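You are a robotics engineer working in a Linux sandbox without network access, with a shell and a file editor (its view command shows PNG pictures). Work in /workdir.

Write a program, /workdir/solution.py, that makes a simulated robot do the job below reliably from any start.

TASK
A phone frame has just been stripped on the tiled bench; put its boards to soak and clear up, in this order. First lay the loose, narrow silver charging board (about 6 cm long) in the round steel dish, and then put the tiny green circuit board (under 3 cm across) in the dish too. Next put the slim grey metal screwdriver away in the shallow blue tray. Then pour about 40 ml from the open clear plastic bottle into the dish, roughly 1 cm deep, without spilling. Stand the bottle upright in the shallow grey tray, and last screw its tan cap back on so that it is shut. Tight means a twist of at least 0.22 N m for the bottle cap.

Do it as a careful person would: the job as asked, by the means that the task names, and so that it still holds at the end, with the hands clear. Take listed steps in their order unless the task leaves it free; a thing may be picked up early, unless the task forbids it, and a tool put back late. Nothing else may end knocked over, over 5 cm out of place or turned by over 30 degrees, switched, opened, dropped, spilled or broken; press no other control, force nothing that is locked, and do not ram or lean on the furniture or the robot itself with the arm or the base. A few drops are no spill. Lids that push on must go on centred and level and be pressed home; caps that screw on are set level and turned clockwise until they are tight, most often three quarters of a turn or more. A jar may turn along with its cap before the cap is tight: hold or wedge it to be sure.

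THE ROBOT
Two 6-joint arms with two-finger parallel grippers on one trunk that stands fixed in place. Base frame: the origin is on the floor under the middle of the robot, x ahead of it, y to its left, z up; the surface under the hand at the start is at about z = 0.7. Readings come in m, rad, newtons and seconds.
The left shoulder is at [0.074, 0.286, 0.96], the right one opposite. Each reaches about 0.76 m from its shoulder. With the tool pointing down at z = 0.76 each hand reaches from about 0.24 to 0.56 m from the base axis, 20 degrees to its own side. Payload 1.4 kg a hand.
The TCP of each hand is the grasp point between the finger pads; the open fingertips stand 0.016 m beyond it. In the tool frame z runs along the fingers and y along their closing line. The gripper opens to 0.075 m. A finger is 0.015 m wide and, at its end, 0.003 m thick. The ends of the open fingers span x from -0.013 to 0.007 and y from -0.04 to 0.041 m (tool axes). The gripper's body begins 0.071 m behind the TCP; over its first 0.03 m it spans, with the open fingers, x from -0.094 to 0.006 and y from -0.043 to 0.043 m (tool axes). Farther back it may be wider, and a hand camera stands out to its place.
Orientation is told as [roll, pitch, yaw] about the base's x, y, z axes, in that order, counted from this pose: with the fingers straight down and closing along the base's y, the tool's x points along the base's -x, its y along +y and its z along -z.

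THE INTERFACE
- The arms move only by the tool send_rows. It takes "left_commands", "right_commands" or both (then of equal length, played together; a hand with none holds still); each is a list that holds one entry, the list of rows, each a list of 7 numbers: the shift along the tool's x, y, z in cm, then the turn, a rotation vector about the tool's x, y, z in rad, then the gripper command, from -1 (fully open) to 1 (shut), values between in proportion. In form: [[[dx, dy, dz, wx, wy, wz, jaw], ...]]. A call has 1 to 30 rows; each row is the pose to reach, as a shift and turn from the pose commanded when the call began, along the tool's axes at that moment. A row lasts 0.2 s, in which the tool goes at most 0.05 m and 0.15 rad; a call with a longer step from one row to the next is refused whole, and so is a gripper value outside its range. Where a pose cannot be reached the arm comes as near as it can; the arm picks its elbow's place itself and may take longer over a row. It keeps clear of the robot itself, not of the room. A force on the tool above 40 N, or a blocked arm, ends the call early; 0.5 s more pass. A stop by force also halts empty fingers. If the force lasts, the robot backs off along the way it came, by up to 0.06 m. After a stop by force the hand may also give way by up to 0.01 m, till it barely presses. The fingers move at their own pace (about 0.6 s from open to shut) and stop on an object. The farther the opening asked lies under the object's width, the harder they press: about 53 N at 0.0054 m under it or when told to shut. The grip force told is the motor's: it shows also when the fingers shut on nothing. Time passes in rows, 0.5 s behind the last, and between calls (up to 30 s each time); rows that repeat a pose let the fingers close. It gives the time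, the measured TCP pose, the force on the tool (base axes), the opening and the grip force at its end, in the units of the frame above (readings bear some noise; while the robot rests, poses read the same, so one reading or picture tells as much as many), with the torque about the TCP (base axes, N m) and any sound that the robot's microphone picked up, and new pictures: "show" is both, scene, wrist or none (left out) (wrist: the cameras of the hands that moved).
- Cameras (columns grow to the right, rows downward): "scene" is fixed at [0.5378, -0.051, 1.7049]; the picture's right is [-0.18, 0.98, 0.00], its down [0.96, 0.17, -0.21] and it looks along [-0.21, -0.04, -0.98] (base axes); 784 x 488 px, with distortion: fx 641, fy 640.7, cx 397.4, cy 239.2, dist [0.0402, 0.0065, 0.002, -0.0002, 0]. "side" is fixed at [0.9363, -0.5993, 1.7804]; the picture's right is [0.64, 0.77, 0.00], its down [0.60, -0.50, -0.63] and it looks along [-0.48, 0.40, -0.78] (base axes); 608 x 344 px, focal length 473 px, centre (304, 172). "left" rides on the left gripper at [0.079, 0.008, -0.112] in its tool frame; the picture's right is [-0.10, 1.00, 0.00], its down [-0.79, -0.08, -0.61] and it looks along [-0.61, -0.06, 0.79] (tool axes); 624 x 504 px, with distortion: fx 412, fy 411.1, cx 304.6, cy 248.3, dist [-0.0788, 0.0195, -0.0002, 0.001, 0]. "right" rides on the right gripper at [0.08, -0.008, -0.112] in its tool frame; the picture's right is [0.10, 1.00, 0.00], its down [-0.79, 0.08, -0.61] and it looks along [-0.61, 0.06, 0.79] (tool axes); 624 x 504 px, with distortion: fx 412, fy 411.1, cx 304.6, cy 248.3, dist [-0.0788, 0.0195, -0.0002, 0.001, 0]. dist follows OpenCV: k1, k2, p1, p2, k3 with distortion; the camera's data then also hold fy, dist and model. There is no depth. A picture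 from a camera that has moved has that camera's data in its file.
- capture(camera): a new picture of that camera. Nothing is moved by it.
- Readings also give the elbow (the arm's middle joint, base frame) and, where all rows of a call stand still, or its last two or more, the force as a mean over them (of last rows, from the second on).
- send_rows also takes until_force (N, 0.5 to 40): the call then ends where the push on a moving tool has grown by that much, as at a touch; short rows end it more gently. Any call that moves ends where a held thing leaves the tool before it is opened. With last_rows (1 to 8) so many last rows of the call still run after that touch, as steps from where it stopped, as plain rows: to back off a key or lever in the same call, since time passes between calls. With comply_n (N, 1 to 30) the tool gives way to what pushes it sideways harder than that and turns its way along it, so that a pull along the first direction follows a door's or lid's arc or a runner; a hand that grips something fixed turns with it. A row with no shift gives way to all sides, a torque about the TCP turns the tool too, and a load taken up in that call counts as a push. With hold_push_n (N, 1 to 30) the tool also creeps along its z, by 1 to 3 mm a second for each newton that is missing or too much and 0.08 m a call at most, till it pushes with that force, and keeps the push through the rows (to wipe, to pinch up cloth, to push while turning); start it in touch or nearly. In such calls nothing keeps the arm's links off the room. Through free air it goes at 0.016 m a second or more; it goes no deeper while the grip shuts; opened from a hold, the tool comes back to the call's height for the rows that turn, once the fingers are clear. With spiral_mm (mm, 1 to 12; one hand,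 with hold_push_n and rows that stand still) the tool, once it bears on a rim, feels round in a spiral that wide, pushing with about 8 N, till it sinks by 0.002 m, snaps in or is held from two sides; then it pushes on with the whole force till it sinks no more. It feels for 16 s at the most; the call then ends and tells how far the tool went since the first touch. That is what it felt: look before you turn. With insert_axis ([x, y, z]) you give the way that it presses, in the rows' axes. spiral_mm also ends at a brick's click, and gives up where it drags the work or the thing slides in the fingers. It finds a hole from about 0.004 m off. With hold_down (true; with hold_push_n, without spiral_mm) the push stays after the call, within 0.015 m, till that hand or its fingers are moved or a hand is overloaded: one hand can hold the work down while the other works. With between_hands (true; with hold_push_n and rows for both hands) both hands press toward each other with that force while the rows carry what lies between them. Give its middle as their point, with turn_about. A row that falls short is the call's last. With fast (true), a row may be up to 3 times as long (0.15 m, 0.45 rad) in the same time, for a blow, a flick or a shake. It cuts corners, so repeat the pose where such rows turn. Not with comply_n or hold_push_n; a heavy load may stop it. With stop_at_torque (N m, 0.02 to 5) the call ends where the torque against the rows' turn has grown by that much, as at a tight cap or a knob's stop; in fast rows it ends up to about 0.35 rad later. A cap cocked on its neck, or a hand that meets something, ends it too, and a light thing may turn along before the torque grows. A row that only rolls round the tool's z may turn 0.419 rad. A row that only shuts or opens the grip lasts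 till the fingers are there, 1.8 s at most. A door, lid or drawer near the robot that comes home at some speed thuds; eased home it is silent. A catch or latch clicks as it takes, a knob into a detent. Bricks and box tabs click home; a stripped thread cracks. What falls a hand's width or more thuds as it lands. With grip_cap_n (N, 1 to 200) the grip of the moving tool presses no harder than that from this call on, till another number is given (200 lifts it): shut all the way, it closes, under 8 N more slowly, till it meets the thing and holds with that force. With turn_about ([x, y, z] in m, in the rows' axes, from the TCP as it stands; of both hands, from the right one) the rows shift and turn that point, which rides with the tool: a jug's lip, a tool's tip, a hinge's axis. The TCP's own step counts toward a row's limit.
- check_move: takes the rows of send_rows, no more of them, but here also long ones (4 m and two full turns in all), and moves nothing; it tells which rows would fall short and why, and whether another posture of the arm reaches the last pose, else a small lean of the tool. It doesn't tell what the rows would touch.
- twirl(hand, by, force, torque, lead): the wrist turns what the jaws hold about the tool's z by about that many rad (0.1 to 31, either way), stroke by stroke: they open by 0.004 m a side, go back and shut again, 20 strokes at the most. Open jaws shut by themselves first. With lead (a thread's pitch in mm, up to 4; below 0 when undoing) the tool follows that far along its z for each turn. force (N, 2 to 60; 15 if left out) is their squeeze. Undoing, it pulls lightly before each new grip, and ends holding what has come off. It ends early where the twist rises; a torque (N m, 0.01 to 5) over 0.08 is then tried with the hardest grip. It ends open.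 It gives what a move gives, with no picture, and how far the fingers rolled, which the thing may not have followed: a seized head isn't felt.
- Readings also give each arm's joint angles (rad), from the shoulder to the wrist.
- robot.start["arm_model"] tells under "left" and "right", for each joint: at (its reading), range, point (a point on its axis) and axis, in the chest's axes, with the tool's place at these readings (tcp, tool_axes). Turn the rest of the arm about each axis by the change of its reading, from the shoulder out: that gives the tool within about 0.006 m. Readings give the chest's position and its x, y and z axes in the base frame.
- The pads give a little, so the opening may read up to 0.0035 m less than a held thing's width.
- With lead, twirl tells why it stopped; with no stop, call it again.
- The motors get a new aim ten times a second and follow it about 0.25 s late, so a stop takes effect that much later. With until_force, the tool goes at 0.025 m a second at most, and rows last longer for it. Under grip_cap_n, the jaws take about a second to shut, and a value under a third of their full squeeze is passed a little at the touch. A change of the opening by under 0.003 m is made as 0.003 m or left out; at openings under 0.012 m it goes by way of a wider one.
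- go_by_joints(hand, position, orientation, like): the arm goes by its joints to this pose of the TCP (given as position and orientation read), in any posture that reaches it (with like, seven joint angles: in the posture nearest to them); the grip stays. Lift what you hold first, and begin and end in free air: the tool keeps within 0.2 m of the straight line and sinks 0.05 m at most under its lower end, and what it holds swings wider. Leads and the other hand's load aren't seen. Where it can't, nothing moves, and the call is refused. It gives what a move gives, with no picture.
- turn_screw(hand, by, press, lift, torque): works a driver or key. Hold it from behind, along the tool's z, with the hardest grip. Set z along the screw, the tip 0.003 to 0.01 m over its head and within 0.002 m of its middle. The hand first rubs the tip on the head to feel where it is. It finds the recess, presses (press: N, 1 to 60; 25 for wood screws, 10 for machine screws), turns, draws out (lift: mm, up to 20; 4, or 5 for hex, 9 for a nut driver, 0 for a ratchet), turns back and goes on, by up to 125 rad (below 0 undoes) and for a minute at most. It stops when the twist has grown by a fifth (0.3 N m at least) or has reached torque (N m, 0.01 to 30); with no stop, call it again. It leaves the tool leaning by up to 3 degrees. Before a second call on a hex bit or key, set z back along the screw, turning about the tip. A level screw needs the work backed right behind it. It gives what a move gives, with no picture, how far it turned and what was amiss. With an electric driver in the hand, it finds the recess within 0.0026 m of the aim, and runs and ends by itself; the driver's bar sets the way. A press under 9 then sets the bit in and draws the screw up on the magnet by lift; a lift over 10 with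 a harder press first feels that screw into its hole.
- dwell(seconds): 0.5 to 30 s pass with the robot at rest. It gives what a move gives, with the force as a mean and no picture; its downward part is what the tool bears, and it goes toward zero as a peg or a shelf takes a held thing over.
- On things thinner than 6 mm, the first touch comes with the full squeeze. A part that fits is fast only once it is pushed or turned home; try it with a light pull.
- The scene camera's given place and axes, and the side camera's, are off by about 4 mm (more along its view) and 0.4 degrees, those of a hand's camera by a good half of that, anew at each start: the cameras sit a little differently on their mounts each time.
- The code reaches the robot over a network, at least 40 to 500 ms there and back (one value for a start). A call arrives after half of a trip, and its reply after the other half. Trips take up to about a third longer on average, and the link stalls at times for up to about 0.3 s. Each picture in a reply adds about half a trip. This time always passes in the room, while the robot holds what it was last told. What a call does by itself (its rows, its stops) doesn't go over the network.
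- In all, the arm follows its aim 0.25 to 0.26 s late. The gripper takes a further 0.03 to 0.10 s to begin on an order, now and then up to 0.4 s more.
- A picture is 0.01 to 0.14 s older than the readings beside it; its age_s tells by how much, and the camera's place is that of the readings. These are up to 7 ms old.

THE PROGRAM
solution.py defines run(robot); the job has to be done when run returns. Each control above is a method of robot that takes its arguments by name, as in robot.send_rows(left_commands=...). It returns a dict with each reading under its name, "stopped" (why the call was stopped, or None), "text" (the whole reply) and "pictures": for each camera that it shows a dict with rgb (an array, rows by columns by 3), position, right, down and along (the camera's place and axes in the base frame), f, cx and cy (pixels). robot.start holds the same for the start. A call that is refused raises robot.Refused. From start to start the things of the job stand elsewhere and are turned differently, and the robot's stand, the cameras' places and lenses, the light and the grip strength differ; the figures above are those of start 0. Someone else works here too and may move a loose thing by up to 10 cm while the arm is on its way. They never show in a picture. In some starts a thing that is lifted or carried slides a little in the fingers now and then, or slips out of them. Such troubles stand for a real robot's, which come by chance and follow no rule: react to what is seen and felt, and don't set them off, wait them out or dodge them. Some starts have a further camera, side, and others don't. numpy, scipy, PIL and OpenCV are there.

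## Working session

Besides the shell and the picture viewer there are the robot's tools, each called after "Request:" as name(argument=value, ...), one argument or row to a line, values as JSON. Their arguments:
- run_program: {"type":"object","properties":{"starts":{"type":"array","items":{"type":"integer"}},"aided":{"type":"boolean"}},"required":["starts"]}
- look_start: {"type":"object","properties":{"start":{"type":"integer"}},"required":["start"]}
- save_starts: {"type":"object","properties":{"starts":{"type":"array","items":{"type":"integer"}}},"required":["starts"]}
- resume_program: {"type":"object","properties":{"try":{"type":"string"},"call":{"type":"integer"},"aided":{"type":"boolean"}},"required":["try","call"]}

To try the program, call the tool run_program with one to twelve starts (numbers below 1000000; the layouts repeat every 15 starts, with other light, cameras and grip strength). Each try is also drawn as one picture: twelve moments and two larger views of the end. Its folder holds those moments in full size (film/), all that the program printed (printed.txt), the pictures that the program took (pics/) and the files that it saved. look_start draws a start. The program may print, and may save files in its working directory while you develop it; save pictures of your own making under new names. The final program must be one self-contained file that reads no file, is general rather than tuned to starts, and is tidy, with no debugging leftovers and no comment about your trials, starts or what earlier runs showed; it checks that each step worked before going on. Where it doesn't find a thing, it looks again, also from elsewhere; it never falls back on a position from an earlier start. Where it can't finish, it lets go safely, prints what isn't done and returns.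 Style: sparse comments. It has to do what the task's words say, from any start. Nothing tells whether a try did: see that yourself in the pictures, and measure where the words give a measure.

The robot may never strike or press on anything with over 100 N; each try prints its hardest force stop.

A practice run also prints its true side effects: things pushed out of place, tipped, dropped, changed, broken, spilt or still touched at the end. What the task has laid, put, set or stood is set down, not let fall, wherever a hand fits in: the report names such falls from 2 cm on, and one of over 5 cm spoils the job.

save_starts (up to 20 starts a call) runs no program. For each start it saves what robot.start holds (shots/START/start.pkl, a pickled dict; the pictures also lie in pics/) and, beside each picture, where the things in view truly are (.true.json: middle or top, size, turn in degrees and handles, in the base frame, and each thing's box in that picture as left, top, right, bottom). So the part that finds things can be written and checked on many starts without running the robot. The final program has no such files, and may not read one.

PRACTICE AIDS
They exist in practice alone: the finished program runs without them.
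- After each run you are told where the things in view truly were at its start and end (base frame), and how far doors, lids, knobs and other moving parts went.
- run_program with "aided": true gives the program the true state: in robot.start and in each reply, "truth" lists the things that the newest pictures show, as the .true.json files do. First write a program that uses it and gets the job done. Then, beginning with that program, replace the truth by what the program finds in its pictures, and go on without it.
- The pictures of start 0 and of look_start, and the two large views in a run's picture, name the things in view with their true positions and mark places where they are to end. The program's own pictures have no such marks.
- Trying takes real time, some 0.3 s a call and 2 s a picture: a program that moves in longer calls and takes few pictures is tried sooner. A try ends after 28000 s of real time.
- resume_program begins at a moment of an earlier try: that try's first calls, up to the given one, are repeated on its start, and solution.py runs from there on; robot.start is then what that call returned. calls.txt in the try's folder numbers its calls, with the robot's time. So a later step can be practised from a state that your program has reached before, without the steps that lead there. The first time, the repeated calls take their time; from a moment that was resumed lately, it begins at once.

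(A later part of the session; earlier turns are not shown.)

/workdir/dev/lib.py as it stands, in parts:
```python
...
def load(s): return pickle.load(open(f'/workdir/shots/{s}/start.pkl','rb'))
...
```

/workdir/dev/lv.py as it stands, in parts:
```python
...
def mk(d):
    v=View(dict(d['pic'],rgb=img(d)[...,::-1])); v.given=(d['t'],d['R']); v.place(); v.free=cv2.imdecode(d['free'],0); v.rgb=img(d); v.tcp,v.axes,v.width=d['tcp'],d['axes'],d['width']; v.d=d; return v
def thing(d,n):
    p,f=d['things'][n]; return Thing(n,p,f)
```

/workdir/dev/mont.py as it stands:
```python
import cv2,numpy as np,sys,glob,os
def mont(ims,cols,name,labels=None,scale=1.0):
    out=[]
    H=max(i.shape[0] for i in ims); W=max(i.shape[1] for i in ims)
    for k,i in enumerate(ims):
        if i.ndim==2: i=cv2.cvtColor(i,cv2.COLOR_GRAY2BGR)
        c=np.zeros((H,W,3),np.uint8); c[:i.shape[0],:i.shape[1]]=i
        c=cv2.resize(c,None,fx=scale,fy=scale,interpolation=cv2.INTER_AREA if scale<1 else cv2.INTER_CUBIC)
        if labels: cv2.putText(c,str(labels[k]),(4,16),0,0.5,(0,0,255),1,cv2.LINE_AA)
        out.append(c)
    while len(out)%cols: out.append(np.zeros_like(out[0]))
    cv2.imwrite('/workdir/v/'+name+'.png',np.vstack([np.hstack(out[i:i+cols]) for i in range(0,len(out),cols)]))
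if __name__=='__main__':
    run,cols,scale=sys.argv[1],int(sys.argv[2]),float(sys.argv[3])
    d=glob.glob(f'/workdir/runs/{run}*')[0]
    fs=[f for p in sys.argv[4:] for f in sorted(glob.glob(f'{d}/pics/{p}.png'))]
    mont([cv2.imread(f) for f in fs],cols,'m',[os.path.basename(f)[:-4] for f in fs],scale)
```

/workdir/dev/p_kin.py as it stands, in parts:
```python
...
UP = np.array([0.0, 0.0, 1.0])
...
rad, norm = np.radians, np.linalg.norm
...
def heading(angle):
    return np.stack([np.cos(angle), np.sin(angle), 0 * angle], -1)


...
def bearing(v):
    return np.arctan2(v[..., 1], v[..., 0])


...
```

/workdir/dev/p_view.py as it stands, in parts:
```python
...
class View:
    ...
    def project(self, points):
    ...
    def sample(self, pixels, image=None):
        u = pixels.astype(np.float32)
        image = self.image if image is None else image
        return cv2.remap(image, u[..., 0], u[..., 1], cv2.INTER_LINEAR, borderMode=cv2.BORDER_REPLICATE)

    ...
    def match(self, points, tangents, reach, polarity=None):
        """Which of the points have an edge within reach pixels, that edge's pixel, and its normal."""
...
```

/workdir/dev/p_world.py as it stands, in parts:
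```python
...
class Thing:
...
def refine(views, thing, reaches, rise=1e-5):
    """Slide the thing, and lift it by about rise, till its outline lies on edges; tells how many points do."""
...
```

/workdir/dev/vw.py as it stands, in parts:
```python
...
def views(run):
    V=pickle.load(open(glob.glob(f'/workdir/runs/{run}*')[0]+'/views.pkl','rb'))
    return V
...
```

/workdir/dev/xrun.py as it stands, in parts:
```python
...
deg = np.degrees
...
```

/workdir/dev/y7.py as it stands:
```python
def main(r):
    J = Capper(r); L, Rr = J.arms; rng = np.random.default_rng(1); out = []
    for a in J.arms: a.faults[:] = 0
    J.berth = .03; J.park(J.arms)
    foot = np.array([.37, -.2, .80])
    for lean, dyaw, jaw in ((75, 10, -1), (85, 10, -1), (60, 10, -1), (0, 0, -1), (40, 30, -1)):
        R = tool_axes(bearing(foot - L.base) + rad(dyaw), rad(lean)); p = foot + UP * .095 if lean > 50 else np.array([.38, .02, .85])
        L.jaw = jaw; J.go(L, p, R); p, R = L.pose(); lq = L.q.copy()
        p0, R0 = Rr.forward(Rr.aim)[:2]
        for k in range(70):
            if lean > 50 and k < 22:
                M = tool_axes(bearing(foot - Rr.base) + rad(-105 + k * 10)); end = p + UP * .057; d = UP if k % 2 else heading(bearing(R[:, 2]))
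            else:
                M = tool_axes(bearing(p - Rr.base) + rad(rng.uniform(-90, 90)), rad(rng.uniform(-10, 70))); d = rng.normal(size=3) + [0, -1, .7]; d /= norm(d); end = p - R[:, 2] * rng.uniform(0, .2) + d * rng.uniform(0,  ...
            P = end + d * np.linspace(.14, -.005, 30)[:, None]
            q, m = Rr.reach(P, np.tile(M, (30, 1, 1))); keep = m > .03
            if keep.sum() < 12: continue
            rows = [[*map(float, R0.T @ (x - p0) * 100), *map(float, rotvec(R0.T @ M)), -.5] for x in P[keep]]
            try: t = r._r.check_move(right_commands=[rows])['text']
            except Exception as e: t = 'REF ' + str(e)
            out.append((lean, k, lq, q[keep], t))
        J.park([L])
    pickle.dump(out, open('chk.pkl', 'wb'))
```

```bash
cd /workdir/dev; cat t32.py; python t32.py 044_start212 238 250 | cut -c1-250
```

```text
from lib import *
import glob
d=glob.glob('/workdir/runs/%s*'%sys.argv[1])[0]; C=pickle.load(open(d+'/calls.pkl','rb')); key=sys.argv[4] if sys.argv[4:] else 'bottle'
for i,(n,k,o) in list(enumerate(C,1))[int(sys.argv[2])-1:int(sys.argv[3])]:
    if n=='send_rows':
        h='left' if 'left_commands' in k else 'right'
        print(i,h[0],len(k[h+'_commands'][0]),o[h+'_position'],'yaw %.0f'%deg(o[h+'_orientation'][2]),'F',o[h+'_contact_force'],'M',o[h+'_moment'][2],'w',o[h+'_grip_width'],o[h+'_grasp_force'],np.round(o[h+'_joint angles'],2)[[0,1,3,4,5,6]] if os.environ.get('Q') else '',(o['stopped'] or '')[-90:-40])
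    else: print(i,n,[(t['name'][-6:],t['centre'],t['yaw']) for t in o.get('truth',[]) if key in t['name']])
238 l 2 [0.3335, -0.2039, 0.845] yaw -12 F [-1.4, 1.2, 0.5] M 0.02 w 0.075 0.0  
239 l 2 [0.3336, -0.2013, 0.8388] yaw -15 F [0.0, -0.5, 1.3] M 0.01 w 0.075 0.0  
240 l 2 [0.3344, -0.1999, 0.84] yaw -14 F [0.4, -2.6, -2.7] M 0.02 w 0.075 0.1  
241 l 2 [0.3313, -0.2042, 0.8427] yaw -13 F [0.0, 0.9, -3.0] M -0.04 w 0.075 0.2  
242 l 12 [0.3783, -0.234, 0.8336] yaw -10 F [-2.9, 3.6, 2.8] M 0.07 w 0.075 0.0  
243 l 4 [0.3783, -0.2343, 0.8333] yaw -11 F [-2.2, 2.9, 2.6] M 0.03 w 0.0694 56.6  
244 r 4 [0.4023, -0.2275, 0.8573] yaw 22 F [-1.4, 0.3, 0.7] M -0.06 w 0.0316 57.1  
245 r 29 [0.396, -0.2289, 0.8559] yaw -82 F [2.6, -2.4, 1.4] M 1.24 w 0.0316 56.6  
246 capture [('bottle', [0.399, -0.236, 0.78], -177.0), ('le cap', [0.399, -0.235, 0.85], -30.0)]
247 capture [('bottle', [0.399, -0.236, 0.78], -177.0), ('le cap', [0.399, -0.235, 0.85], -30.0)]
248 r 3 [0.4006, -0.2254, 0.8567] yaw -89 F [4.5, -0.2, 0.7] M 0.06 w 0.0498 0.0  
249 l 3 [0.3788, -0.2347, 0.8335] yaw -14 F [-2.0, 3.4, 2.7] M -0.06 w 0.075 0.1  
250 l 7 [0.3397, -0.2103, 0.8407] yaw -18 F [2.5, -3.0, -2.4] M -0.04 w 0.075 0.0  
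```

```bash
cd /workdir/dev; python - <<'E'
from lib import *
for run,ids in (('044_start212',(245,273,303,335)),('044_start210',(259,))):
  C=pickle.load(open('/workdir/runs/%s/calls.pkl'%run,'rb'))
  for i in ids:
    n,k,o=C[i-1]; print('==',i,n,{a:b for a,b in k.items() if 'commands' not in a}, C[i-2][2]['t'],o['t'])
    r=np.array(k['right_commands'][0]); print(r[[0,1,2,10,-2,-1]].round(3)); print(o['text'][:900].replace('\n',' | '))
E
python t32.py 044_start212 266 280 | cut -c1-200;  python t32.py 044_start212 298 345 | cut -c1-200
```

```text
== 245 send_rows {'stop_at_torque': 0.3} 553.8 560.2
[[-0.233  0.27  -0.209  0.     0.002 -0.01   1.   ]
 [-0.148 -0.038 -0.198  0.     0.002  0.082  1.   ]
 [-0.13  -0.037 -0.192  0.     0.002  0.155  1.   ]
 [-0.062 -0.006 -0.605 -0.002 -0.017  0.737  1.   ]
 [-0.022  0.484 -0.491 -0.01  -0.014  1.966  1.   ]
 [-0.022  0.484 -0.491 -0.01  -0.014  1.966  1.   ]]
t: 560.2 | left_position: [0.3723, -0.2415, 0.8338] | left_orientation: [-0.377, -1.408, -0.356] | left_contact_force: [0.0, 4.7, 3.2] | left_moment: [-0.02, -0.04, -1.1] | left_grip_width: 0.0675 | left_grasp_force: 46.1 | left_joint angles: [1.143, 0.984, 0.0, 1.693, -0.942, 1.97, 0.124] | left_elbow: [0.1588, 0.0821, 1.1059] | right_position: [0.396, -0.2289, 0.8559] | right_orientation: [0.0, -0.047, -1.438] | right_contact_force: [2.6, -2.4, 1.4] | right_moment: [0.08, 0.1, 1.24] | right_grip_width: 0.0316 | right_grasp_force: 56.6 | right_joint angles: [0.103, 0.365, 0.0, 1.89, 0.885, 1.618, 1.541] | right_elbow: [0.174, -0.288, 1.2069] | right joints allow a turn about the tool's z of: [0.349, -3.84] | chest position: [-0.0001, 0.0002, 0.9599] | chest axes: [[1.0, 0.0, 0.0], [0.0, 1.0, 0.0], [0.0, 0.0, 1.0]]
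== 273 send_rows {'stop_at_torque': 0.3} 609.8 619.4
[[-0.158  0.515 -0.296 -0.005 -0.001  0.001  1.   ]
 [-0.117  0.103 -0.28  -0.005 -0.     0.081  1.   ]
 [ 0.291  0.135 -0.046 -0.005  0.012  0.148  1.   ]
 [-0.038  0.132 -0.683 -0.009 -0.017  0.692  1.   ]
 [ 0.059  0.361 -0.574 -0.016 -0.009  1.846  1.   ]
 [ 0.059  0.361 -0.574 -0.016 -0.009  1.846  1.   ]]
t: 619.4 | left_position: [0.376, -0.2412, 0.834] | left_orientation: [-0.272, -1.428, -0.636] | left_contact_force: [-1.3, 2.9, 2.2] | left_moment: [-0.1, 0.1, -0.91] | left_grip_width: 0.0675 | left_grasp_force: 46.4 | left_joint angles: [1.082, 0.977, 0.0, 1.731, -0.997, 1.742, 0.063] | left_elbow: [0.1719, 0.089, 1.108] | right_position: [0.3979, -0.2321, 0.8578] | right_orientation: [-0.004, -0.039, -1.487] | right_contact_force: [3.7, -1.6, 0.9] | right_moment: [0.09, -0.12, 0.95] | right_grip_width: 0.0314 | right_grasp_force: 57.3 | right_joint angles: [0.089, 0.367, 0.0, 1.88, 0.897, 1.609, 1.576] | right_elbow: [0.174, -0.29, 1.2061] | right joints allow a turn about the tool's z of: [0.349, -3.84] | chest position: [-0.0001, 0.0002, 0.9599] | chest axes: [[1.0, 0.0, 0.0001], [0.0, 1.0, 0.0], [-0.0001, 0.0, 1.0]]
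== 303 send_rows {'stop_at_torque': 0.3} 669.6 675.3
[[ 0.919 -0.266  0.892  0.016  0.044 -0.015  1.   ]
 [ 0.357 -0.595  0.214  0.011  0.012  0.066  1.   ]
 [ 0.372 -0.595  0.22   0.012  0.012  0.125  1.   ]
 [ 0.484 -0.568  0.268  0.016  0.01   0.59   1.   ]
 [ 0.656 -0.151  0.356  0.022  0.002  1.572  1.   ]
 [ 0.656 -0.151  0.356  0.022  0.002  1.572  1.   ]]
t: 675.3 | left_position: [0.3855, -0.2327, 0.8327] | left_orientation: [-0.035, -1.438, -0.972] | left_contact_force: [-0.5, -0.6, -0.8] | left_moment: [-0.05, -0.04, 0.03] | left_grip_width: 0.0675 | left_grasp_force: 50.0 | left_joint angles: [1.026, 0.976, 0.0, 1.751, -1.023, 1.59, 0.007] | left_elbow: [0.1829, 0.0962, 1.1079] | right_position: [0.4132, -0.2506, 0.8598] | right_orientation: [0.028, -0.098, -1.391] | right_contact_force: [-0.9, -0.5, -1.0] | right_moment: [-0.04, -0.02, 0.0] | right_grip_width: 0.0 | right_grasp_force: 39.2 | right_joint angles: [0.061, 0.389, 0.0, 1.833, 0.88, 1.665, 1.449] | right_elbow: [0.1801, -0.293, 1.2041] | right joints allow a turn about the tool's z of: [0.524, -3.665] | chest position: [-0.0001, 0.0002, 0.9599] | chest axes: [[1.0, 0.0, 0.0], [0.0, 1.0, 0.0], [0.0, 0.0, 1.0]] | stopped in row 25 (right hand): the held thing left the tool; the commanded pose is now the measured o
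== 335 send_rows {'stop_at_torque': 0.3} 727.4 728.7
[[ 0.22  -0.024  0.389  0.012  0.001  0.009  1.   ]
 [-0.079 -0.455 -0.347  0.007 -0.021  0.08   1.   ]
 [-0.065 -0.454 -0.341  0.007 -0.021  0.139  1.   ]
 [ 0.045 -0.426 -0.289  0.003 -0.022  0.604  1.   ]
 [ 0.209 -0.003 -0.196 -0.006 -0.022  1.586  1.   ]
 [ 0.209 -0.003 -0.196 -0.006 -0.022  1.586  1.   ]]
t: 728.7 | left_position: [0.3851, -0.2378, 0.8327] | left_orientation: [-0.14, -1.435, -0.894] | left_contact_force: [0.9, -0.6, -0.2] | left_moment: [0.06, -0.02, -0.07] | left_grip_width: 0.0675 | left_grasp_force: 57.0 | left_joint angles: [1.023, 0.983, 0.0, 1.73, -1.005, 1.56, 0.017] | left_elbow: [0.1851, 0.0949, 1.1058] | right_position: [0.4098, -0.2346, 0.8602] | right_orientation: [-0.014, -0.005, -0.04] | right_contact_force: [-3.9, 0.0, -1.4] | right_moment: [-0.06, 0.07, 0.05] | right_grip_width: 0.0319 | right_grasp_force: 56.9 | right_joint angles: [0.166, 0.56, 0.0, 1.587, 0.993, 1.585, 0.206] | right_elbow: [0.2179, -0.2731, 1.1839] | right joints allow a turn about the tool's z of: [1.92, -2.269] | chest position: [-0.0001, 0.0002, 0.9599] | chest axes: [[1.0, 0.0, 0.0], [0.0, 1.0, 0.0], [0.0, 0.0, 1.0]] | stopped in row 4 (right hand): the torque grew by the amount asked; the commanded pose is now the measu
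== 259 send_rows {'stop_at_torque': 0.3} 621.9 627.5
[[-0.354 -0.417  0.261  0.009  0.004  0.024  1.   ]
 [-0.368 -0.467  0.268  0.009  0.003  0.093  1.   ]
 [-0.173 -0.479 -0.04   0.008 -0.004  0.161  1.   ]
 [-0.506 -0.566  0.037  0.006 -0.015  0.704  1.   ]
 [-0.553 -0.864  0.029  0.001 -0.017  1.858  1.   ]
 [-0.553 -0.864  0.029  0.001 -0.017  1.858  1.   ]]
t: 627.5 | left_position: [0.3407, -0.2933, 0.8121] | left_orientation: [-0.196, -1.354, -0.751] | left_contact_force: [-0.2, -0.6, -0.3] | left_moment: [0.04, 0.01, 0.07] | left_grip_width: 0.0673 | left_grasp_force: 53.1 | left_joint angles: [1.18, 1.087, 0.0, 1.501, -0.801, 1.796, 0.093] | left_elbow: [0.1571, 0.065, 1.0831] | right_position: [0.3573, -0.3006, 0.8544] | right_orientation: [0.009, -0.028, -1.213] | right_contact_force: [-0.1, 1.2, 0.2] | right_moment: [-0.07, -0.06, -0.06] | right_grip_width: 0.0319 | right_grasp_force: 52.8 | right_joint angles: [-0.122, 0.262, 0.0, 2.042, 0.819, 1.592, 1.093] | right_elbow: [0.1469, -0.3111, 1.2151] | right joints allow a turn about the tool's z of: [0.873, -3.316] | chest position: [-0.0001, -0.0001, 0.9601] | chest axes: [[1.0, 0.0, 0.0], [0.0, 1.0, 0.0], [0.0, 0.0, 1.0]] | stopped in row 20 (right hand): the torque grew by the amount asked; the commanded pose is now the
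266 l 2 [0.3467, -0.1968, 0.8442] yaw -31 F [-1.6, 4.6, 3.1] M 0.05 w 0.075 0.1  
267 l 2 [0.3433, -0.1991, 0.8425] yaw -32 F [-0.2, -0.9, 1.8] M -0.04 w 0.075 0.1  
268 l 2 [0.3434, -0.1987, 0.8435] yaw -30 F [1.3, -2.9, -2.5] M -0.01 w 0.075 0.0  
269 l 2 [0.3431, -0.1988, 0.8438] yaw -30 F [2.5, -2.7, -2.7] M 0.02 w 0.075 0.1  
270 l 12 [0.3827, -0.2349, 0.8332] yaw -29 F [-2.5, 3.5, 2.2] M 0.04 w 0.075 0.0  
271 l 4 [0.3829, -0.2347, 0.8328] yaw -32 F [-1.9, 2.6, 1.5] M 0.04 w 0.0692 56.6  
272 r 4 [0.4062, -0.2308, 0.8578] yaw 14 F [2.1, 2.0, 2.2] M -0.01 w 0.0319 56.9  
273 r 29 [0.3979, -0.2321, 0.8578] yaw -85 F [3.7, -1.6, 0.9] M 0.95 w 0.0314 57.3  
274 capture [('bottle', [0.401, -0.237, 0.781], 174.0), ('le cap', [0.4, -0.234, 0.851], -39.0)]
275 capture [('bottle', [0.401, -0.237, 0.781], 174.0), ('le cap', [0.4, -0.234, 0.851], -39.0)]
276 r 3 [0.4033, -0.2305, 0.8575] yaw -90 F [3.1, -0.2, -0.4] M 0.05 w 0.0504 0.1  
277 l 3 [0.3833, -0.2353, 0.8335] yaw -35 F [-1.2, 3.0, 1.9] M -0.06 w 0.075 0.0  
278 l 7 [0.3488, -0.2055, 0.8411] yaw -39 F [2.2, -3.2, -2.9] M -0.03 w 0.075 0.1  
279 l 7 [0.3206, -0.1718, 0.8513] yaw -40 F [0.9, -3.3, -1.2] M 0.01 w 0.075 0.1  
280 r 3 [0.4025, -0.2306, 0.8557] yaw -90 F [2.0, 1.7, -1.8] M 0.01 w 0.0624 0.0  
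298 l 12 [0.3836, -0.2338, 0.8321] yaw -53 F [-3.2, 4.0, 2.5] M 0.05 w 0.075 0.0  
299 l 4 [0.3838, -0.2337, 0.8315] yaw -53 F [-2.8, 3.2, 2.7] M 0.04 w 0.0689 57.0  
300 r 2 [0.4053, -0.234, 0.8578] yaw -1 F [-4.4, -0.2, -1.2] M -0.05 w 0.0566 0.0  
301 r 2 [0.4068, -0.2314, 0.8581] yaw -1 F [0.1, -0.9, -2.4] M 0.05 w 0.0566 0.1  
302 r 4 [0.4079, -0.2305, 0.8589] yaw -1 F [1.8, -0.7, 0.0] M 0.05 w 0.0316 57.2  
303 r 29 [0.4132, -0.2506, 0.8598] yaw -80 F [-0.9, -0.5, -1.0] M 0.0 w 0.0 39.2   25 (right hand): the held thing left the tool; th
304 capture [('bottle', [0.413, -0.231, 0.781], 169.0), ('le cap', [0.412, -0.229, 0.851], -43.0)]
305 capture [('bottle', [0.413, -0.231, 0.781], 169.0), ('le cap', [0.412, -0.229, 0.851], -43.0)]
306 r 3 [0.4128, -0.2494, 0.8599] yaw -80 F [-0.8, -0.4, -0.4] M 0.02 w 0.0501 0.0  
307 l 3 [0.3854, -0.2329, 0.8326] yaw -56 F [0.2, -0.1, 0.6] M 0.0 w 0.075 0.1  
308 l 7 [0.3575, -0.1984, 0.8472] yaw -57 F [2.4, -3.4, -3.4] M -0.04 w 0.075 0.0  
309 l 7 [0.3336, -0.1623, 0.8566] yaw -57 F [1.6, -2.5, -3.2] M -0.04 w 0.075 0.1  
310 r 3 [0.4132, -0.2489, 0.8602] yaw -80 F [1.5, -0.4, 0.3] M -0.02 w 0.0622 0.1  
311 r 7 [0.4091, -0.2426, 0.9045] yaw -79 F [-0.1, 0.1, -2.7] M 0.07 w 0.0622 0.1  
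312 l 27 [0.2549, 0.4153, 1.0025] yaw 0 F [1.3, -0.5, -1.4] M 0.06 w 0.075 0.0  
313 r 17 [0.2526, -0.3981, 0.9992] yaw 3 F [3.5, -0.3, 1.6] M -0.02 w 0.0622 0.1  
314 r 12 [0.4031, -0.2261, 0.9058] yaw 0 F [-4.7, -0.9, -1.0] M 0.03 w 0.056 0.0  
315 capture [('bottle', [0.412, -0.233, 0.78], 169.0), ('le cap', [0.412, -0.233, 0.85], -43.0)]
316 r 8 [0.4137, -0.2333, 0.8596] yaw -1 F [-0.1, 0.8, 1.7] M 0.02 w 0.056 0.0  
317 l 27 [0.3414, -0.1686, 0.8524] yaw -54 F [-0.5, -0.6, 2.8] M 0.04 w 0.075 0.0  
318 l 2 [0.337, -0.1677, 0.8505] yaw -52 F [2.0, -3.2, -2.3] M 0.04 w 0.075 0.1  
319 capture [('bottle', [0.412, -0.233, 0.78], 169.0), ('le cap', [0.412, -0.233, 0.85], -43.0)]
320 l 2 [0.3417, -0.165, 0.8563] yaw -52 F [1.0, -4.4, -2.3] M 0.03 w 0.075 0.0  
321 l 3 [0.3576, -0.1845, 0.8485] yaw -51 F [-1.9, 3.2, 2.0] M -0.02 w 0.075 0.1  
322 capture [('bottle', [0.412, -0.233, 0.78], 169.0), ('le cap', [0.412, -0.233, 0.85], -43.0)]
323 l 2 [0.3521, -0.1879, 0.8446] yaw -54 F [0.1, 2.6, 1.3] M -0.02 w 0.075 0.0  
324 l 2 [0.3603, -0.1941, 0.8461] yaw -53 F [-1.8, 2.1, 2.1] M -0.01 w 0.075 0.0  
325 l 2 [0.3609, -0.1916, 0.8426] yaw -50 F [-0.5, -1.2, 1.0] M -0.03 w 0.075 0.0  
326 l 2 [0.3589, -0.1937, 0.844] yaw -53 F [1.0, -0.8, -2.5] M 0.02 w 0.075 0.1  
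327 l 2 [0.3573, -0.1951, 0.8452] yaw -52 F [0.7, -0.5, -2.9] M 0.0 w 0.075 0.0  
328 l 12 [0.388, -0.2356, 0.832] yaw -51 F [-2.6, 3.7, 2.5] M 0.03 w 0.075 0.0  
329 l 4 [0.3883, -0.2354, 0.8316] yaw -51 F [-1.7, 3.0, 2.0] M 0.06 w 0.0675 57.3  
330 r 2 [0.4121, -0.234, 0.8575] yaw -1 F [2.5, -0.1, -0.5] M -0.05 w 0.056 0.1  
331 r 2 [0.4098, -0.2342, 0.8578] yaw -1 F [5.3, 1.8, 0.2] M -0.07 w 0.056 0.0  
332 r 2 [0.4105, -0.2346, 0.8577] yaw -2 F [-6.9, -0.7, -0.6] M -0.06 w 0.056 0.1  
333 r 2 [0.4123, -0.2327, 0.8596] yaw -1 F [-4.7, -0.4, -0.9] M -0.05 w 0.056 0.0  
334 r 4 [0.4122, -0.2318, 0.8597] yaw -1 F [-3.4, -0.9, 0.1] M -0.05 w 0.0319 57.1  
335 r 29 [0.4098, -0.2346, 0.8602] yaw -2 F [-3.9, 0.0, -1.4] M 0.05 w 0.0319 56.9  ght hand): the torque grew by the amount asked; th
336 capture [('bottle', [0.41, -0.235, 0.78], 168.0), ('le cap', [0.41, -0.234, 0.85], -44.0)]
337 capture [('bottle', [0.41, -0.235, 0.78], 168.0), ('le cap', [0.41, -0.234, 0.85], -44.0)]
338 r 3 [0.41, -0.2348, 0.8602] yaw -2 F [-2.8, -0.3, -0.2] M 0.02 w 0.0498 0.2  
339 l 3 [0.3856, -0.2374, 0.8324] yaw -51 F [-0.1, -0.2, -0.2] M -0.04 w 0.075 0.1  
340 l 17 [0.3351, -0.1648, 0.8567] yaw -52 F [0.9, -2.8, -2.6] M 0.06 w 0.075 0.1  
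341 r 5 [0.4103, -0.2348, 0.8603] yaw -2 F [-2.8, -0.9, -0.9] M 0.03 w 0.0498 0.0  
342 r 3 [0.4104, -0.2347, 0.8604] yaw -2 F [-2.4, -1.2, -0.8] M 0.02 w 0.0498 0.2  
343 r 8 [0.4117, -0.2346, 0.9085] yaw -3 F [0.8, 0.9, -2.8] M 0.03 w 0.0498 0.0  
344 capture [('bottle', [0.41, -0.234, 0.78], 168.0), ('le cap', [0.41, -0.234, 0.85], -44.0)]
345 l 27 [0.256, 0.4159, 1.0014] yaw 0 F [1.3, -0.5, -1.8] M 0.03 w 0.075 0.0  
```

```bash
cd /workdir/dev; cat t34.py; cat lv.py; cat vw.py; cat rp.py; cat lib.py
```

```text
from lv import *
V={v['n']:v for v in views(sys.argv[1])}
ims=[]
for n in map(int,sys.argv[2:]):
    im=img(V[n]); ims.append(im)
cv2.imwrite('/tmp/a.png',np.hstack([cv2.resize(i,(624,504)) for i in ims]))
from lib import *
from vw import views,img
def mk(d):
    v=View(dict(d['pic'],rgb=img(d)[...,::-1])); v.given=(d['t'],d['R']); v.place(); v.free=cv2.imdecode(d['free'],0); v.rgb=img(d); v.tcp,v.axes,v.width=d['tcp'],d['axes'],d['width']; v.d=d; return v
def thing(d,n):
    p,f=d['things'][n]; return Thing(n,p,f)
import pickle,glob,cv2,numpy as np,sys
from mont import mont
def views(run):
    V=pickle.load(open(glob.glob(f'/workdir/runs/{run}*')[0]+'/views.pkl','rb'))
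    return V
def img(d): return cv2.imdecode(d['png'],1)
from lv import *
import glob
class End(Exception): pass
class Replay:
    class Refused(Exception): pass
    def __init__(s,run):
        s.dir=d=glob.glob(f'/workdir/runs/{run}*')[0]; s.C=pickle.load(open(d+'/calls.pkl','rb')); s.V={v['n']:v for v in pickle.load(open(d+'/views.pkl','rb'))}
        s.start=pickle.load(open(d+'/start.pkl','rb')) if os.path.exists(d+'/start.pkl') else load(int(d.split('start')[1])); s.n=0; s.stop=10**9
    def __getattr__(s,name):
        def f(**k):
            if s.n>=min(len(s.C),s.stop): raise End()
            n,kk,o=s.C[s.n]; s.n+=1
            assert n==name,(s.n,n,name)
            if n=='capture': v=s.V[s.n]; o=dict(o,pictures={kk['camera']:dict(v['pic'],rgb=img(v)[...,::-1].copy())})
            return o
        return f
    def view(s,J,n):
        d=s.V[n]; pic=dict(d['pic'],rgb=img(d)[...,::-1].copy())
        if d['tag']=='scene':
            v=View(pic); v.noise[:]=J.scene.noise if J.scene else 0; v.place()
        else:
            a=J.arms[d['tag']=='right']; a.q=None; a.play=0.; a.read(s.start)
            for nm,k,o in s.C[:n]:
                if nm=='send_rows' and a.hand+'_commands' in k: a.read(o)
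            v=HandView(pic,a)
        v.rgb=img(d); v.d=d; return v
import sys,os,pickle,time
_src=''.join(open('/workdir/dev/'+f).read() for f in os.environ.get('PARTS','p_kin.py p_arm.py p_view.py p_world.py p_plan.py p_eyes.py p_job.py p_pour.py p_cap.py').split() if os.path.exists('/workdir/dev/'+f))
exec(compile(_src,'all','exec'))
deg=np.degrees
np.set_printoptions(precision=4, suppress=True, linewidth=170)
from ds import data,RUNS
from mont import mont
from lay import layout
KEY={'blue tray':'blue','grey tray':'grey','screwdriver':'driver'}
def truths(tr):
    out={}
    for n in SHAPES:
        k=KEY.get(n,n)
        if k in tr: out[n]=tr[k]+[0,0,np.pi/2*(n=='charger')]
    return out
class Fake:
    def __init__(s,st): s.start=st
def load(s): return pickle.load(open(f'/workdir/shots/{s}/start.pkl','rb'))
def handview(a,o):
    a.q,a.play,a.state=o['q'],o['play'],o['state']
    return HandView(o['pictures'][a.hand],a)
def cached(s):
    C=pickle.load(open('/workdir/dev/calib.pkl','rb'))[s]; st,caps,tr=data(s); T=truths(tr); T.update(C['things']); arms={h:Arm(Fake(st),h) for h in HANDS}; V={}
    for h,a in arms.items(): a.faults[:]=C['faults'][h]; a.eye=C['eye'][h]
    for k,o in caps:
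        if k in HANDS: v=handview(arms[k],o); v.noise[:]=C['noise'][k,o['tag']]; key=k[0]+o['tag']
        else:
            v=View(o['pictures'][k]); key=k+'2'*(k in V)
            if k=='scene': v.noise[:]=C['scene']
        v.place(); v.rgb=o['pictures'][k]['rgb']; V[key]=v
    return T,arms,V
def patch(v,pose,z,half,step):
    a=np.arange(-half[0],half[0]+1e-9,step); b=np.arange(half[1],-half[1]-1e-9,-step); x,y=np.meshgrid(a,b)
    P=np.dstack([x,y,0*x])@turn_about(UP,pose[2]).T+[pose[0],pose[1],z]; u=v.project(P); return v.sample(u,v.rgb[...,::-1].copy()),v.shows(u)

def room(s,cls=None):
    st=load(s); tr=layout(s%15)
    if s%15: tr['blue']=np.r_[tr['cap'][:2]+[.18,.2],-np.pi/2]
    tr['phone']=np.r_[tr['cap'][:2]+[.26,-.04],-np.pi/2]; tr['can']=np.r_[tr['cap'][:2]+[.226,.414],0]
    J=(cls or Tidier)(Fake(st)); J.things={n:Thing(n,p) for n,p in truths(tr).items()}; J.berth=.015
    for a in J.arms: a.q=a.solve(a.base+[.19,.1*np.sign(a.base[1]),1],tool_axes(0.)); a.aim=a.q.copy()
    return J
```

View /workdir/runs/044_start210/film.png

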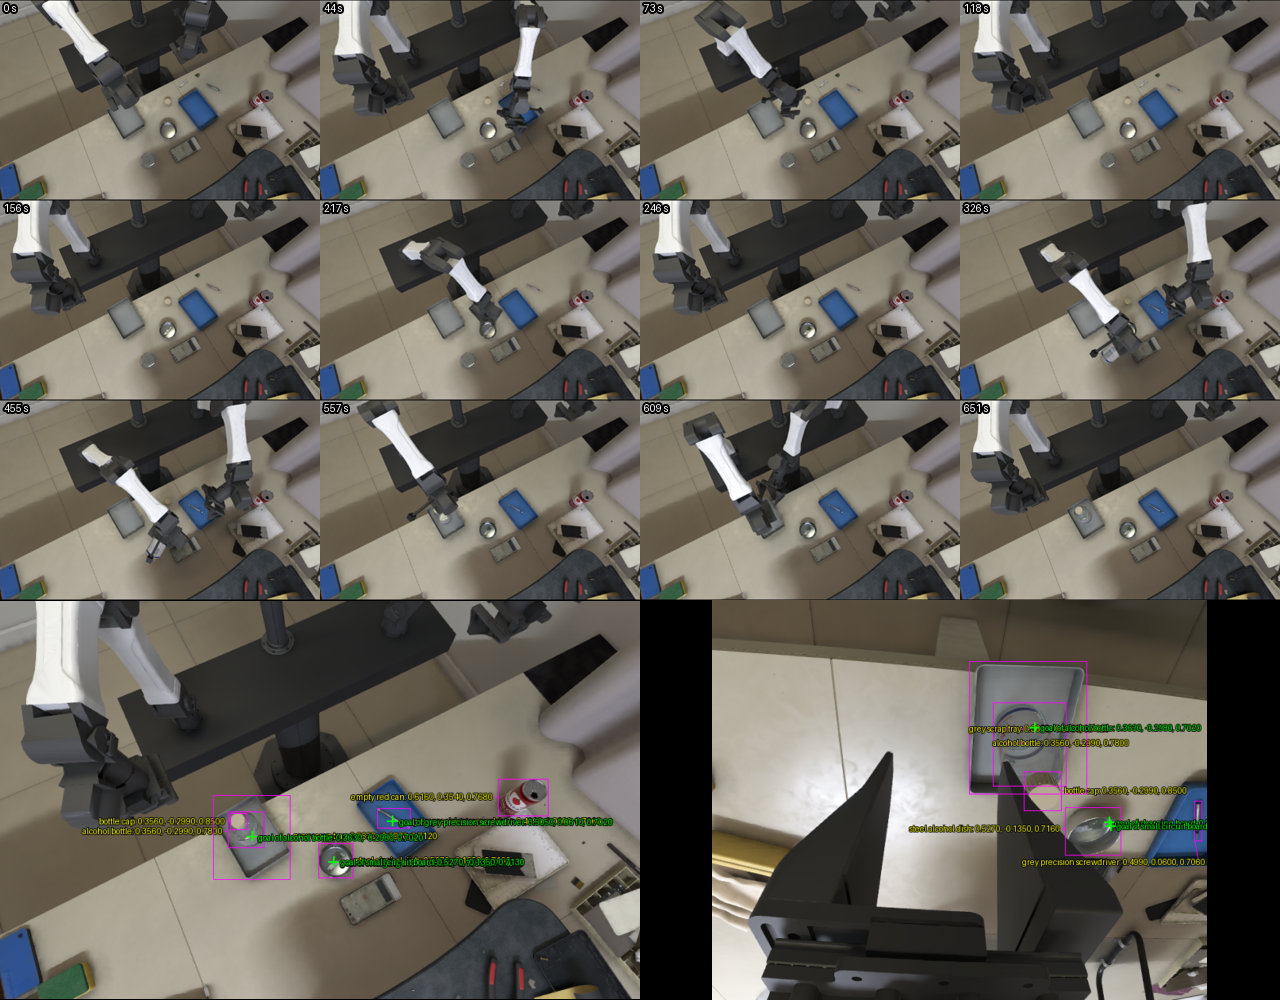

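```bash
cd /workdir/dev; cat > t40.py <<'E'
from lv import *
rows=[]
for arg in sys.argv[1:]:
    run,ns=arg.split(':'); V={v['n']:v for v in views(run)}; row=[]
    for n in map(int,ns.split(',')):
        v=mk(V[n]); dish=thing(V[n],'dish'); u=v.project(dish.foot+UP*.02); d=norm(v.t-dish.foot); h=int(412*.055/d)
        M=np.float32([[h/150,0,u[0]-h],[0,h/150,u[1]-h]])
        im=cv2.warpAffine(v.rgb,M,(300,300),flags=cv2.WARP_INVERSE_MAP|cv2.INTER_CUBIC)
        if v.R[2,1]>0: im=im[::-1,::-1]
        row.append(im)
    print(run,'d',d,'slope',deg(np.arcsin((v.t-dish.foot)[2]/d)))
    rows.append(np.hstack(row))
w=max(r.shape[1] for r in rows); cv2.imwrite('/tmp/a.png',np.vstack([np.pad(r,((0,0),(0,w-r.shape[1]),(0,0))) for r in rows]))
E
python t40.py 044_start210:140,175,180,185,190 044_start217:115,150,155,160,170 044_start212:141,171,176
```

```text
044_start210 d 0.3910004426778749 slope 32.90703882607379
044_start217 d 0.3905239530838402 slope 32.543929068565056
044_start212 d 0.3891819637515933 slope 32.478834516068254
```

View /tmp/a.png

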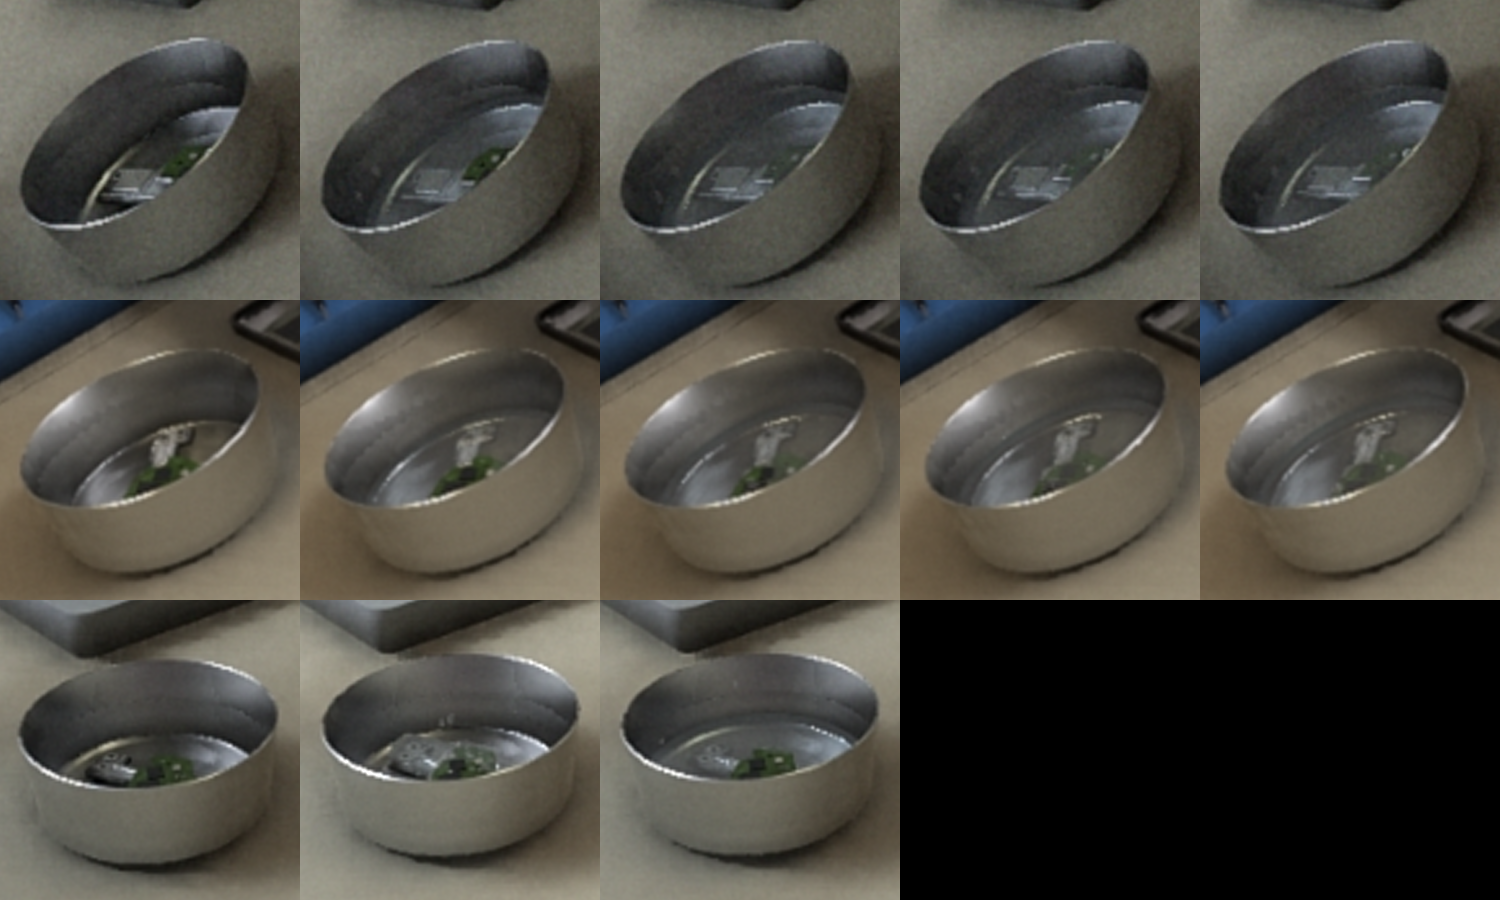

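```bash
cd /workdir/dev; cat > t41.py <<'E'
from lv import *
rows=[]
for arg in sys.argv[1:]:
    run,ns=arg.split(':'); V={v['n']:v for v in views(run)}; row=[]
    for n in map(int,ns.split(',')):
        v=mk(V[n]); b=thing(V[n],'bottle'); 
        # vertical plane through the axis, facing camera
        w=heading(bearing(v.t-b.foot)+np.pi/2); a,z=np.meshgrid(np.arange(-.05,.05,.0003),np.arange(.13,-.04,-.0004))
        u=v.project(b.foot+w*a[...,None]+UP*z[...,None]); row.append(v.sample(u,v.rgb))
        print(run,n,(v.t-b.foot).round(3))
    rows.append(np.hstack(row))
w=max(r.shape[1] for r in rows); cv2.imwrite('/tmp/a.png',np.vstack([np.pad(r,((0,0),(0,w-r.shape[1]),(0,0))) for r in rows]))
E
python t41.py 044_start210:122,125,203,243,246 044_start212:120,123,188,233,236 044_start217:97,100,183
```

```text
044_start210 122 [-0.214 -0.013  0.125]
044_start210 125 [-0.192 -0.013  0.109]
044_start210 203 [-0.142  0.161  0.126]
044_start210 243 [-0.128  0.185  0.071]
044_start210 246 [-0.109  0.162  0.068]
044_start212 120 [-0.205 -0.054  0.12 ]
044_start212 123 [-0.182 -0.05   0.109]
044_start212 188 [-0.102 -0.187  0.12 ]
044_start212 233 [-0.171  0.137  0.072]
044_start212 236 [-0.148  0.122  0.067]
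044_start217 97 [-0.194  0.097  0.099]
044_start217 100 [-0.173  0.086  0.087]
044_start217 183 [0.046 0.214 0.099]
```

View /tmp/a.png

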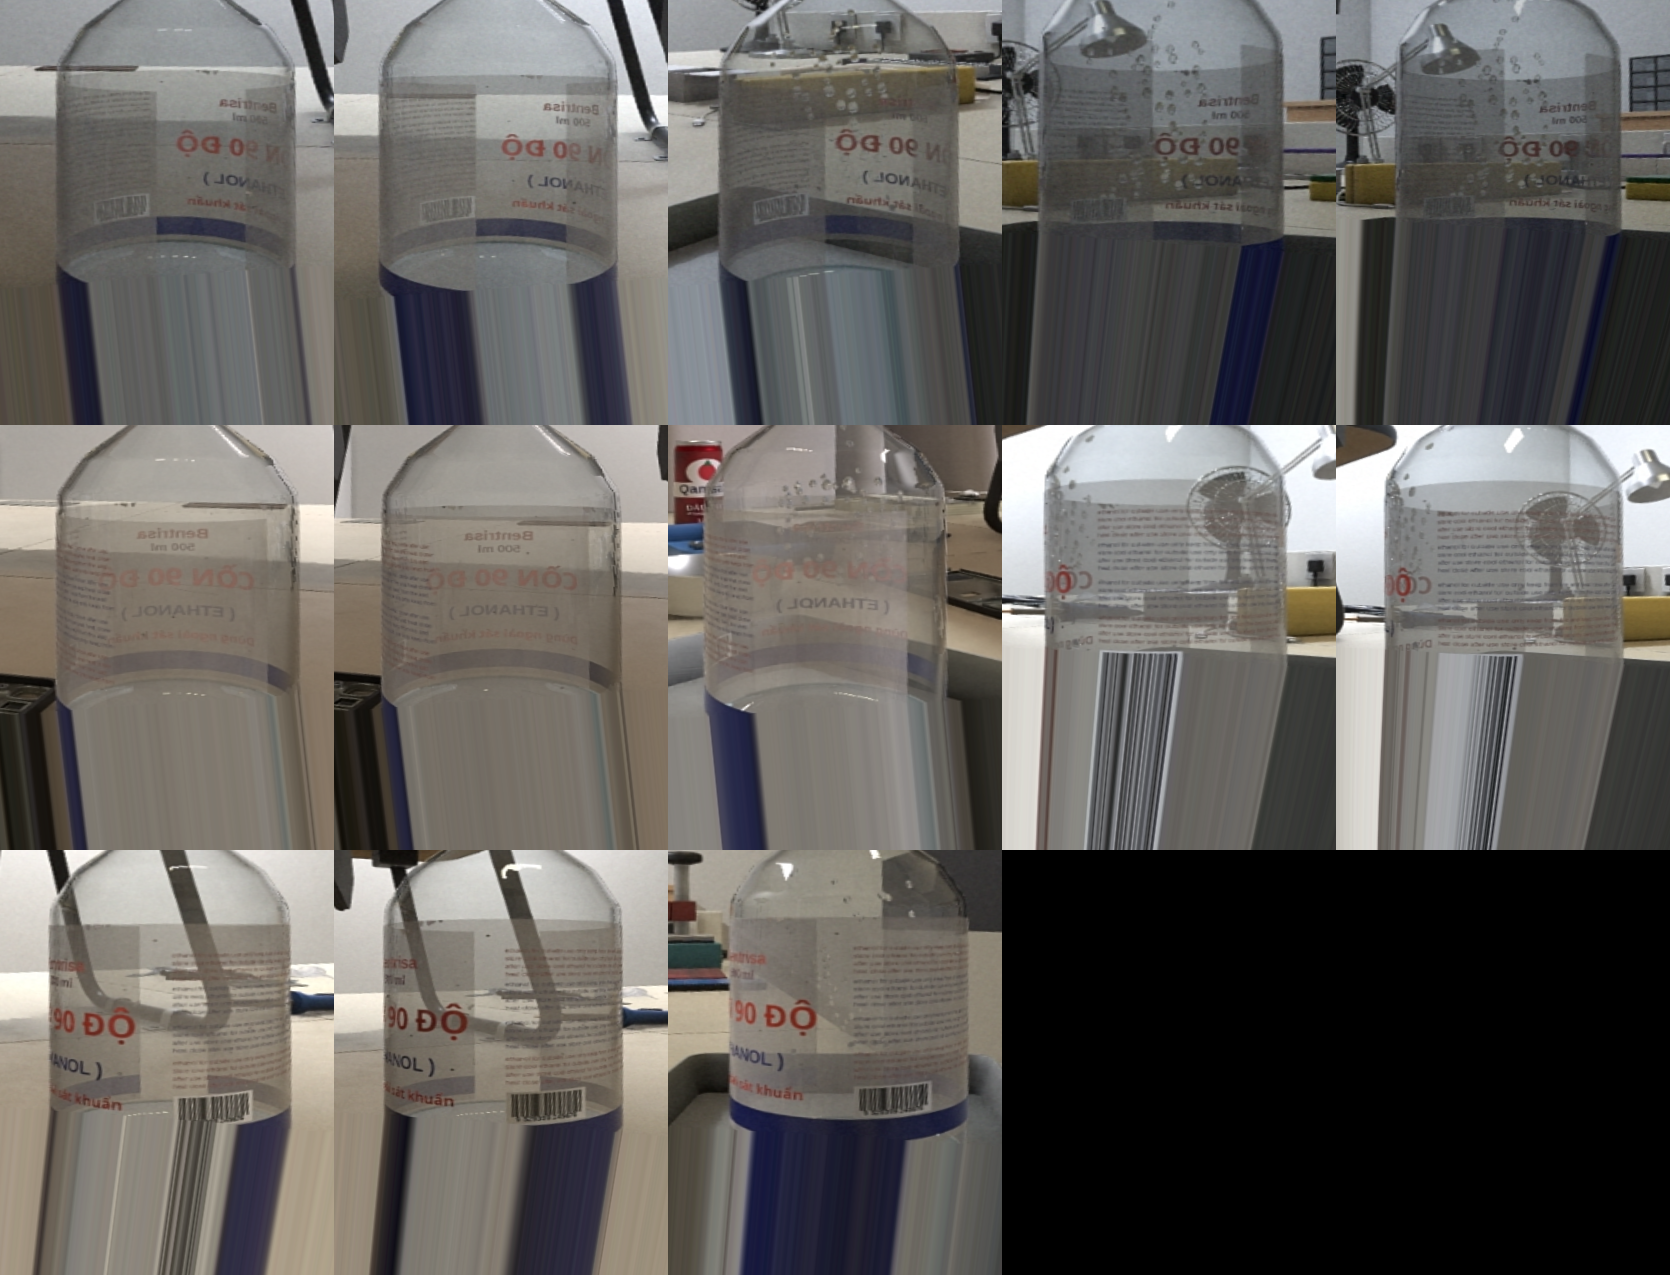

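```bash
cd /workdir/dev; cat > pours.py <<'E'
from lv import *
import glob,re
def pours():
    out={}
    for d in sorted(glob.glob('/workdir/runs/*/notes.txt')):
        run=d.split('/')[-2]; L=[re.match(r'\[(\d+) \d+s\] depth ([\d.]+) tilt ([\d.]+)',l) for l in open(d)]; L=[(int(m[1]),float(m[2]),float(m[3])) for m in L if m]
        if not L: continue
        V={v['n']:v for v in views(run)}
        if L[0][0] not in V: continue
        tag=V[L[0][0]]['tag']; e=max(n for n in V if n<L[0][0] and V[n]['tag']==tag)
        out[run]=(V[e],[(V[n],dd,t) for n,dd,t in L])
    return out
if __name__=='__main__':
    P=pours(); pickle.dump(P,open('pours.pkl','wb'))
    for run,(e,L) in P.items():
        dish=thing(e,'dish'); print(run,'d %.2f slope %.0f'%(norm(e['t']-dish.foot),deg(np.arcsin((e['t']-dish.foot)[2]/norm(e['t']-dish.foot)))),[(t,d) for _,d,t in L if t>97])
        print('    cam moved',[round(norm(np.array(v['pic']['position'])-e['pic']['position'])*1e3,1) for v,_,_ in L[-4:]],[round(deg(norm(np.array(v['pic']['along'])-e['pic']['along'])),2) for v,_,_ in L[-4:]])
        s=[]
        for v in [e]+[l[0] for l in L]:
            th=Thing('dish',dish.pose); n=refine([mk(v)],th,(6,4,2.5)); s.append((*((th.foot-dish.foot)[:2]*1e3).round(1),n))
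        print('    ',*['%.1f,%.1f:%d'%x for x in s])
E
OMP_NUM_THREADS=1 timeout 500 python pours.py
```

```text
036_start211 d 0.34 slope 33 [(98.0, 0.0), (100.3, 0.0), (103.3, 5.3), (106.2, 8.5), (107.2, 8.5), (108.2, 9.0)]
    cam moved [np.float64(2.1), np.float64(2.3), np.float64(2.4), np.float64(2.6)] [np.float64(0.26), np.float64(0.28), np.float64(0.3), np.float64(0.32)]
     0.3,0.3:64 0.4,0.6:63 0.5,0.9:62 0.6,1.1:63 0.6,1.1:63 0.7,1.4:64 0.8,1.3:65 0.8,1.4:62 0.9,1.6:65 0.9,1.7:66 0.9,1.7:66
037_start212 d 0.35 slope 32 []
    cam moved [np.float64(0.5)] [np.float64(0.07)]
     -0.1,0.1:49 0.0,0.2:44
044_start210 d 0.39 slope 33 [(98.0, 0.0), (100.3, 0.0), (103.3, 4.8), (106.6, 7.3), (108.9, 7.8), (111.1, 8.8)]
    cam moved [np.float64(2.9), np.float64(2.8), np.float64(3.0), np.float64(3.3)] [np.float64(0.25), np.float64(0.27), np.float64(0.3), np.float64(0.32)]
     0.1,0.3:64 0.4,0.8:64 0.5,1.3:63 0.5,1.9:64 0.5,2.1:63 0.5,2.0:64 0.6,2.2:62 0.7,2.0:64 0.9,2.1:63 1.0,1.9:65 1.1,1.6:61
044_start212 d 0.39 slope 32 [(98.0, 0.0), (100.3, 0.0), (103.3, 8.8)]
    cam moved [np.float64(1.7), np.float64(1.8), np.float64(1.9), np.float64(2.1)] [np.float64(0.06), np.float64(0.07), np.float64(0.07), np.float64(0.08)]
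     -0.9,-0.9:64 -1.5,-1.6:67 -2.0,-2.3:64 -2.4,-3.0:64 -2.6,-3.7:65 -2.6,-4.3:64 -2.7,-4.8:64 -2.7,-5.5:60
044_start217 d 0.39 slope 33 [(98.0, 0.0), (100.3, 0.0), (103.3, 4.0), (107.1, 6.8), (110.1, 8.3), (111.8, 8.5), (113.2, 8.8)]
    cam moved [np.float64(1.8), np.float64(1.9), np.float64(2.0), np.float64(2.1)] [np.float64(0.24), np.float64(0.26), np.float64(0.28), np.float64(0.3)]
     0.1,0.1:61 0.2,-0.3:62 0.5,-0.6:60 0.6,-0.8:61 0.7,-0.9:60 0.9,-1.1:60 1.0,-1.3:62 1.2,-1.4:63 1.2,-1.7:66 1.4,-1.9:66 1.4,-1.9:65 1.5,-2.0:66
```

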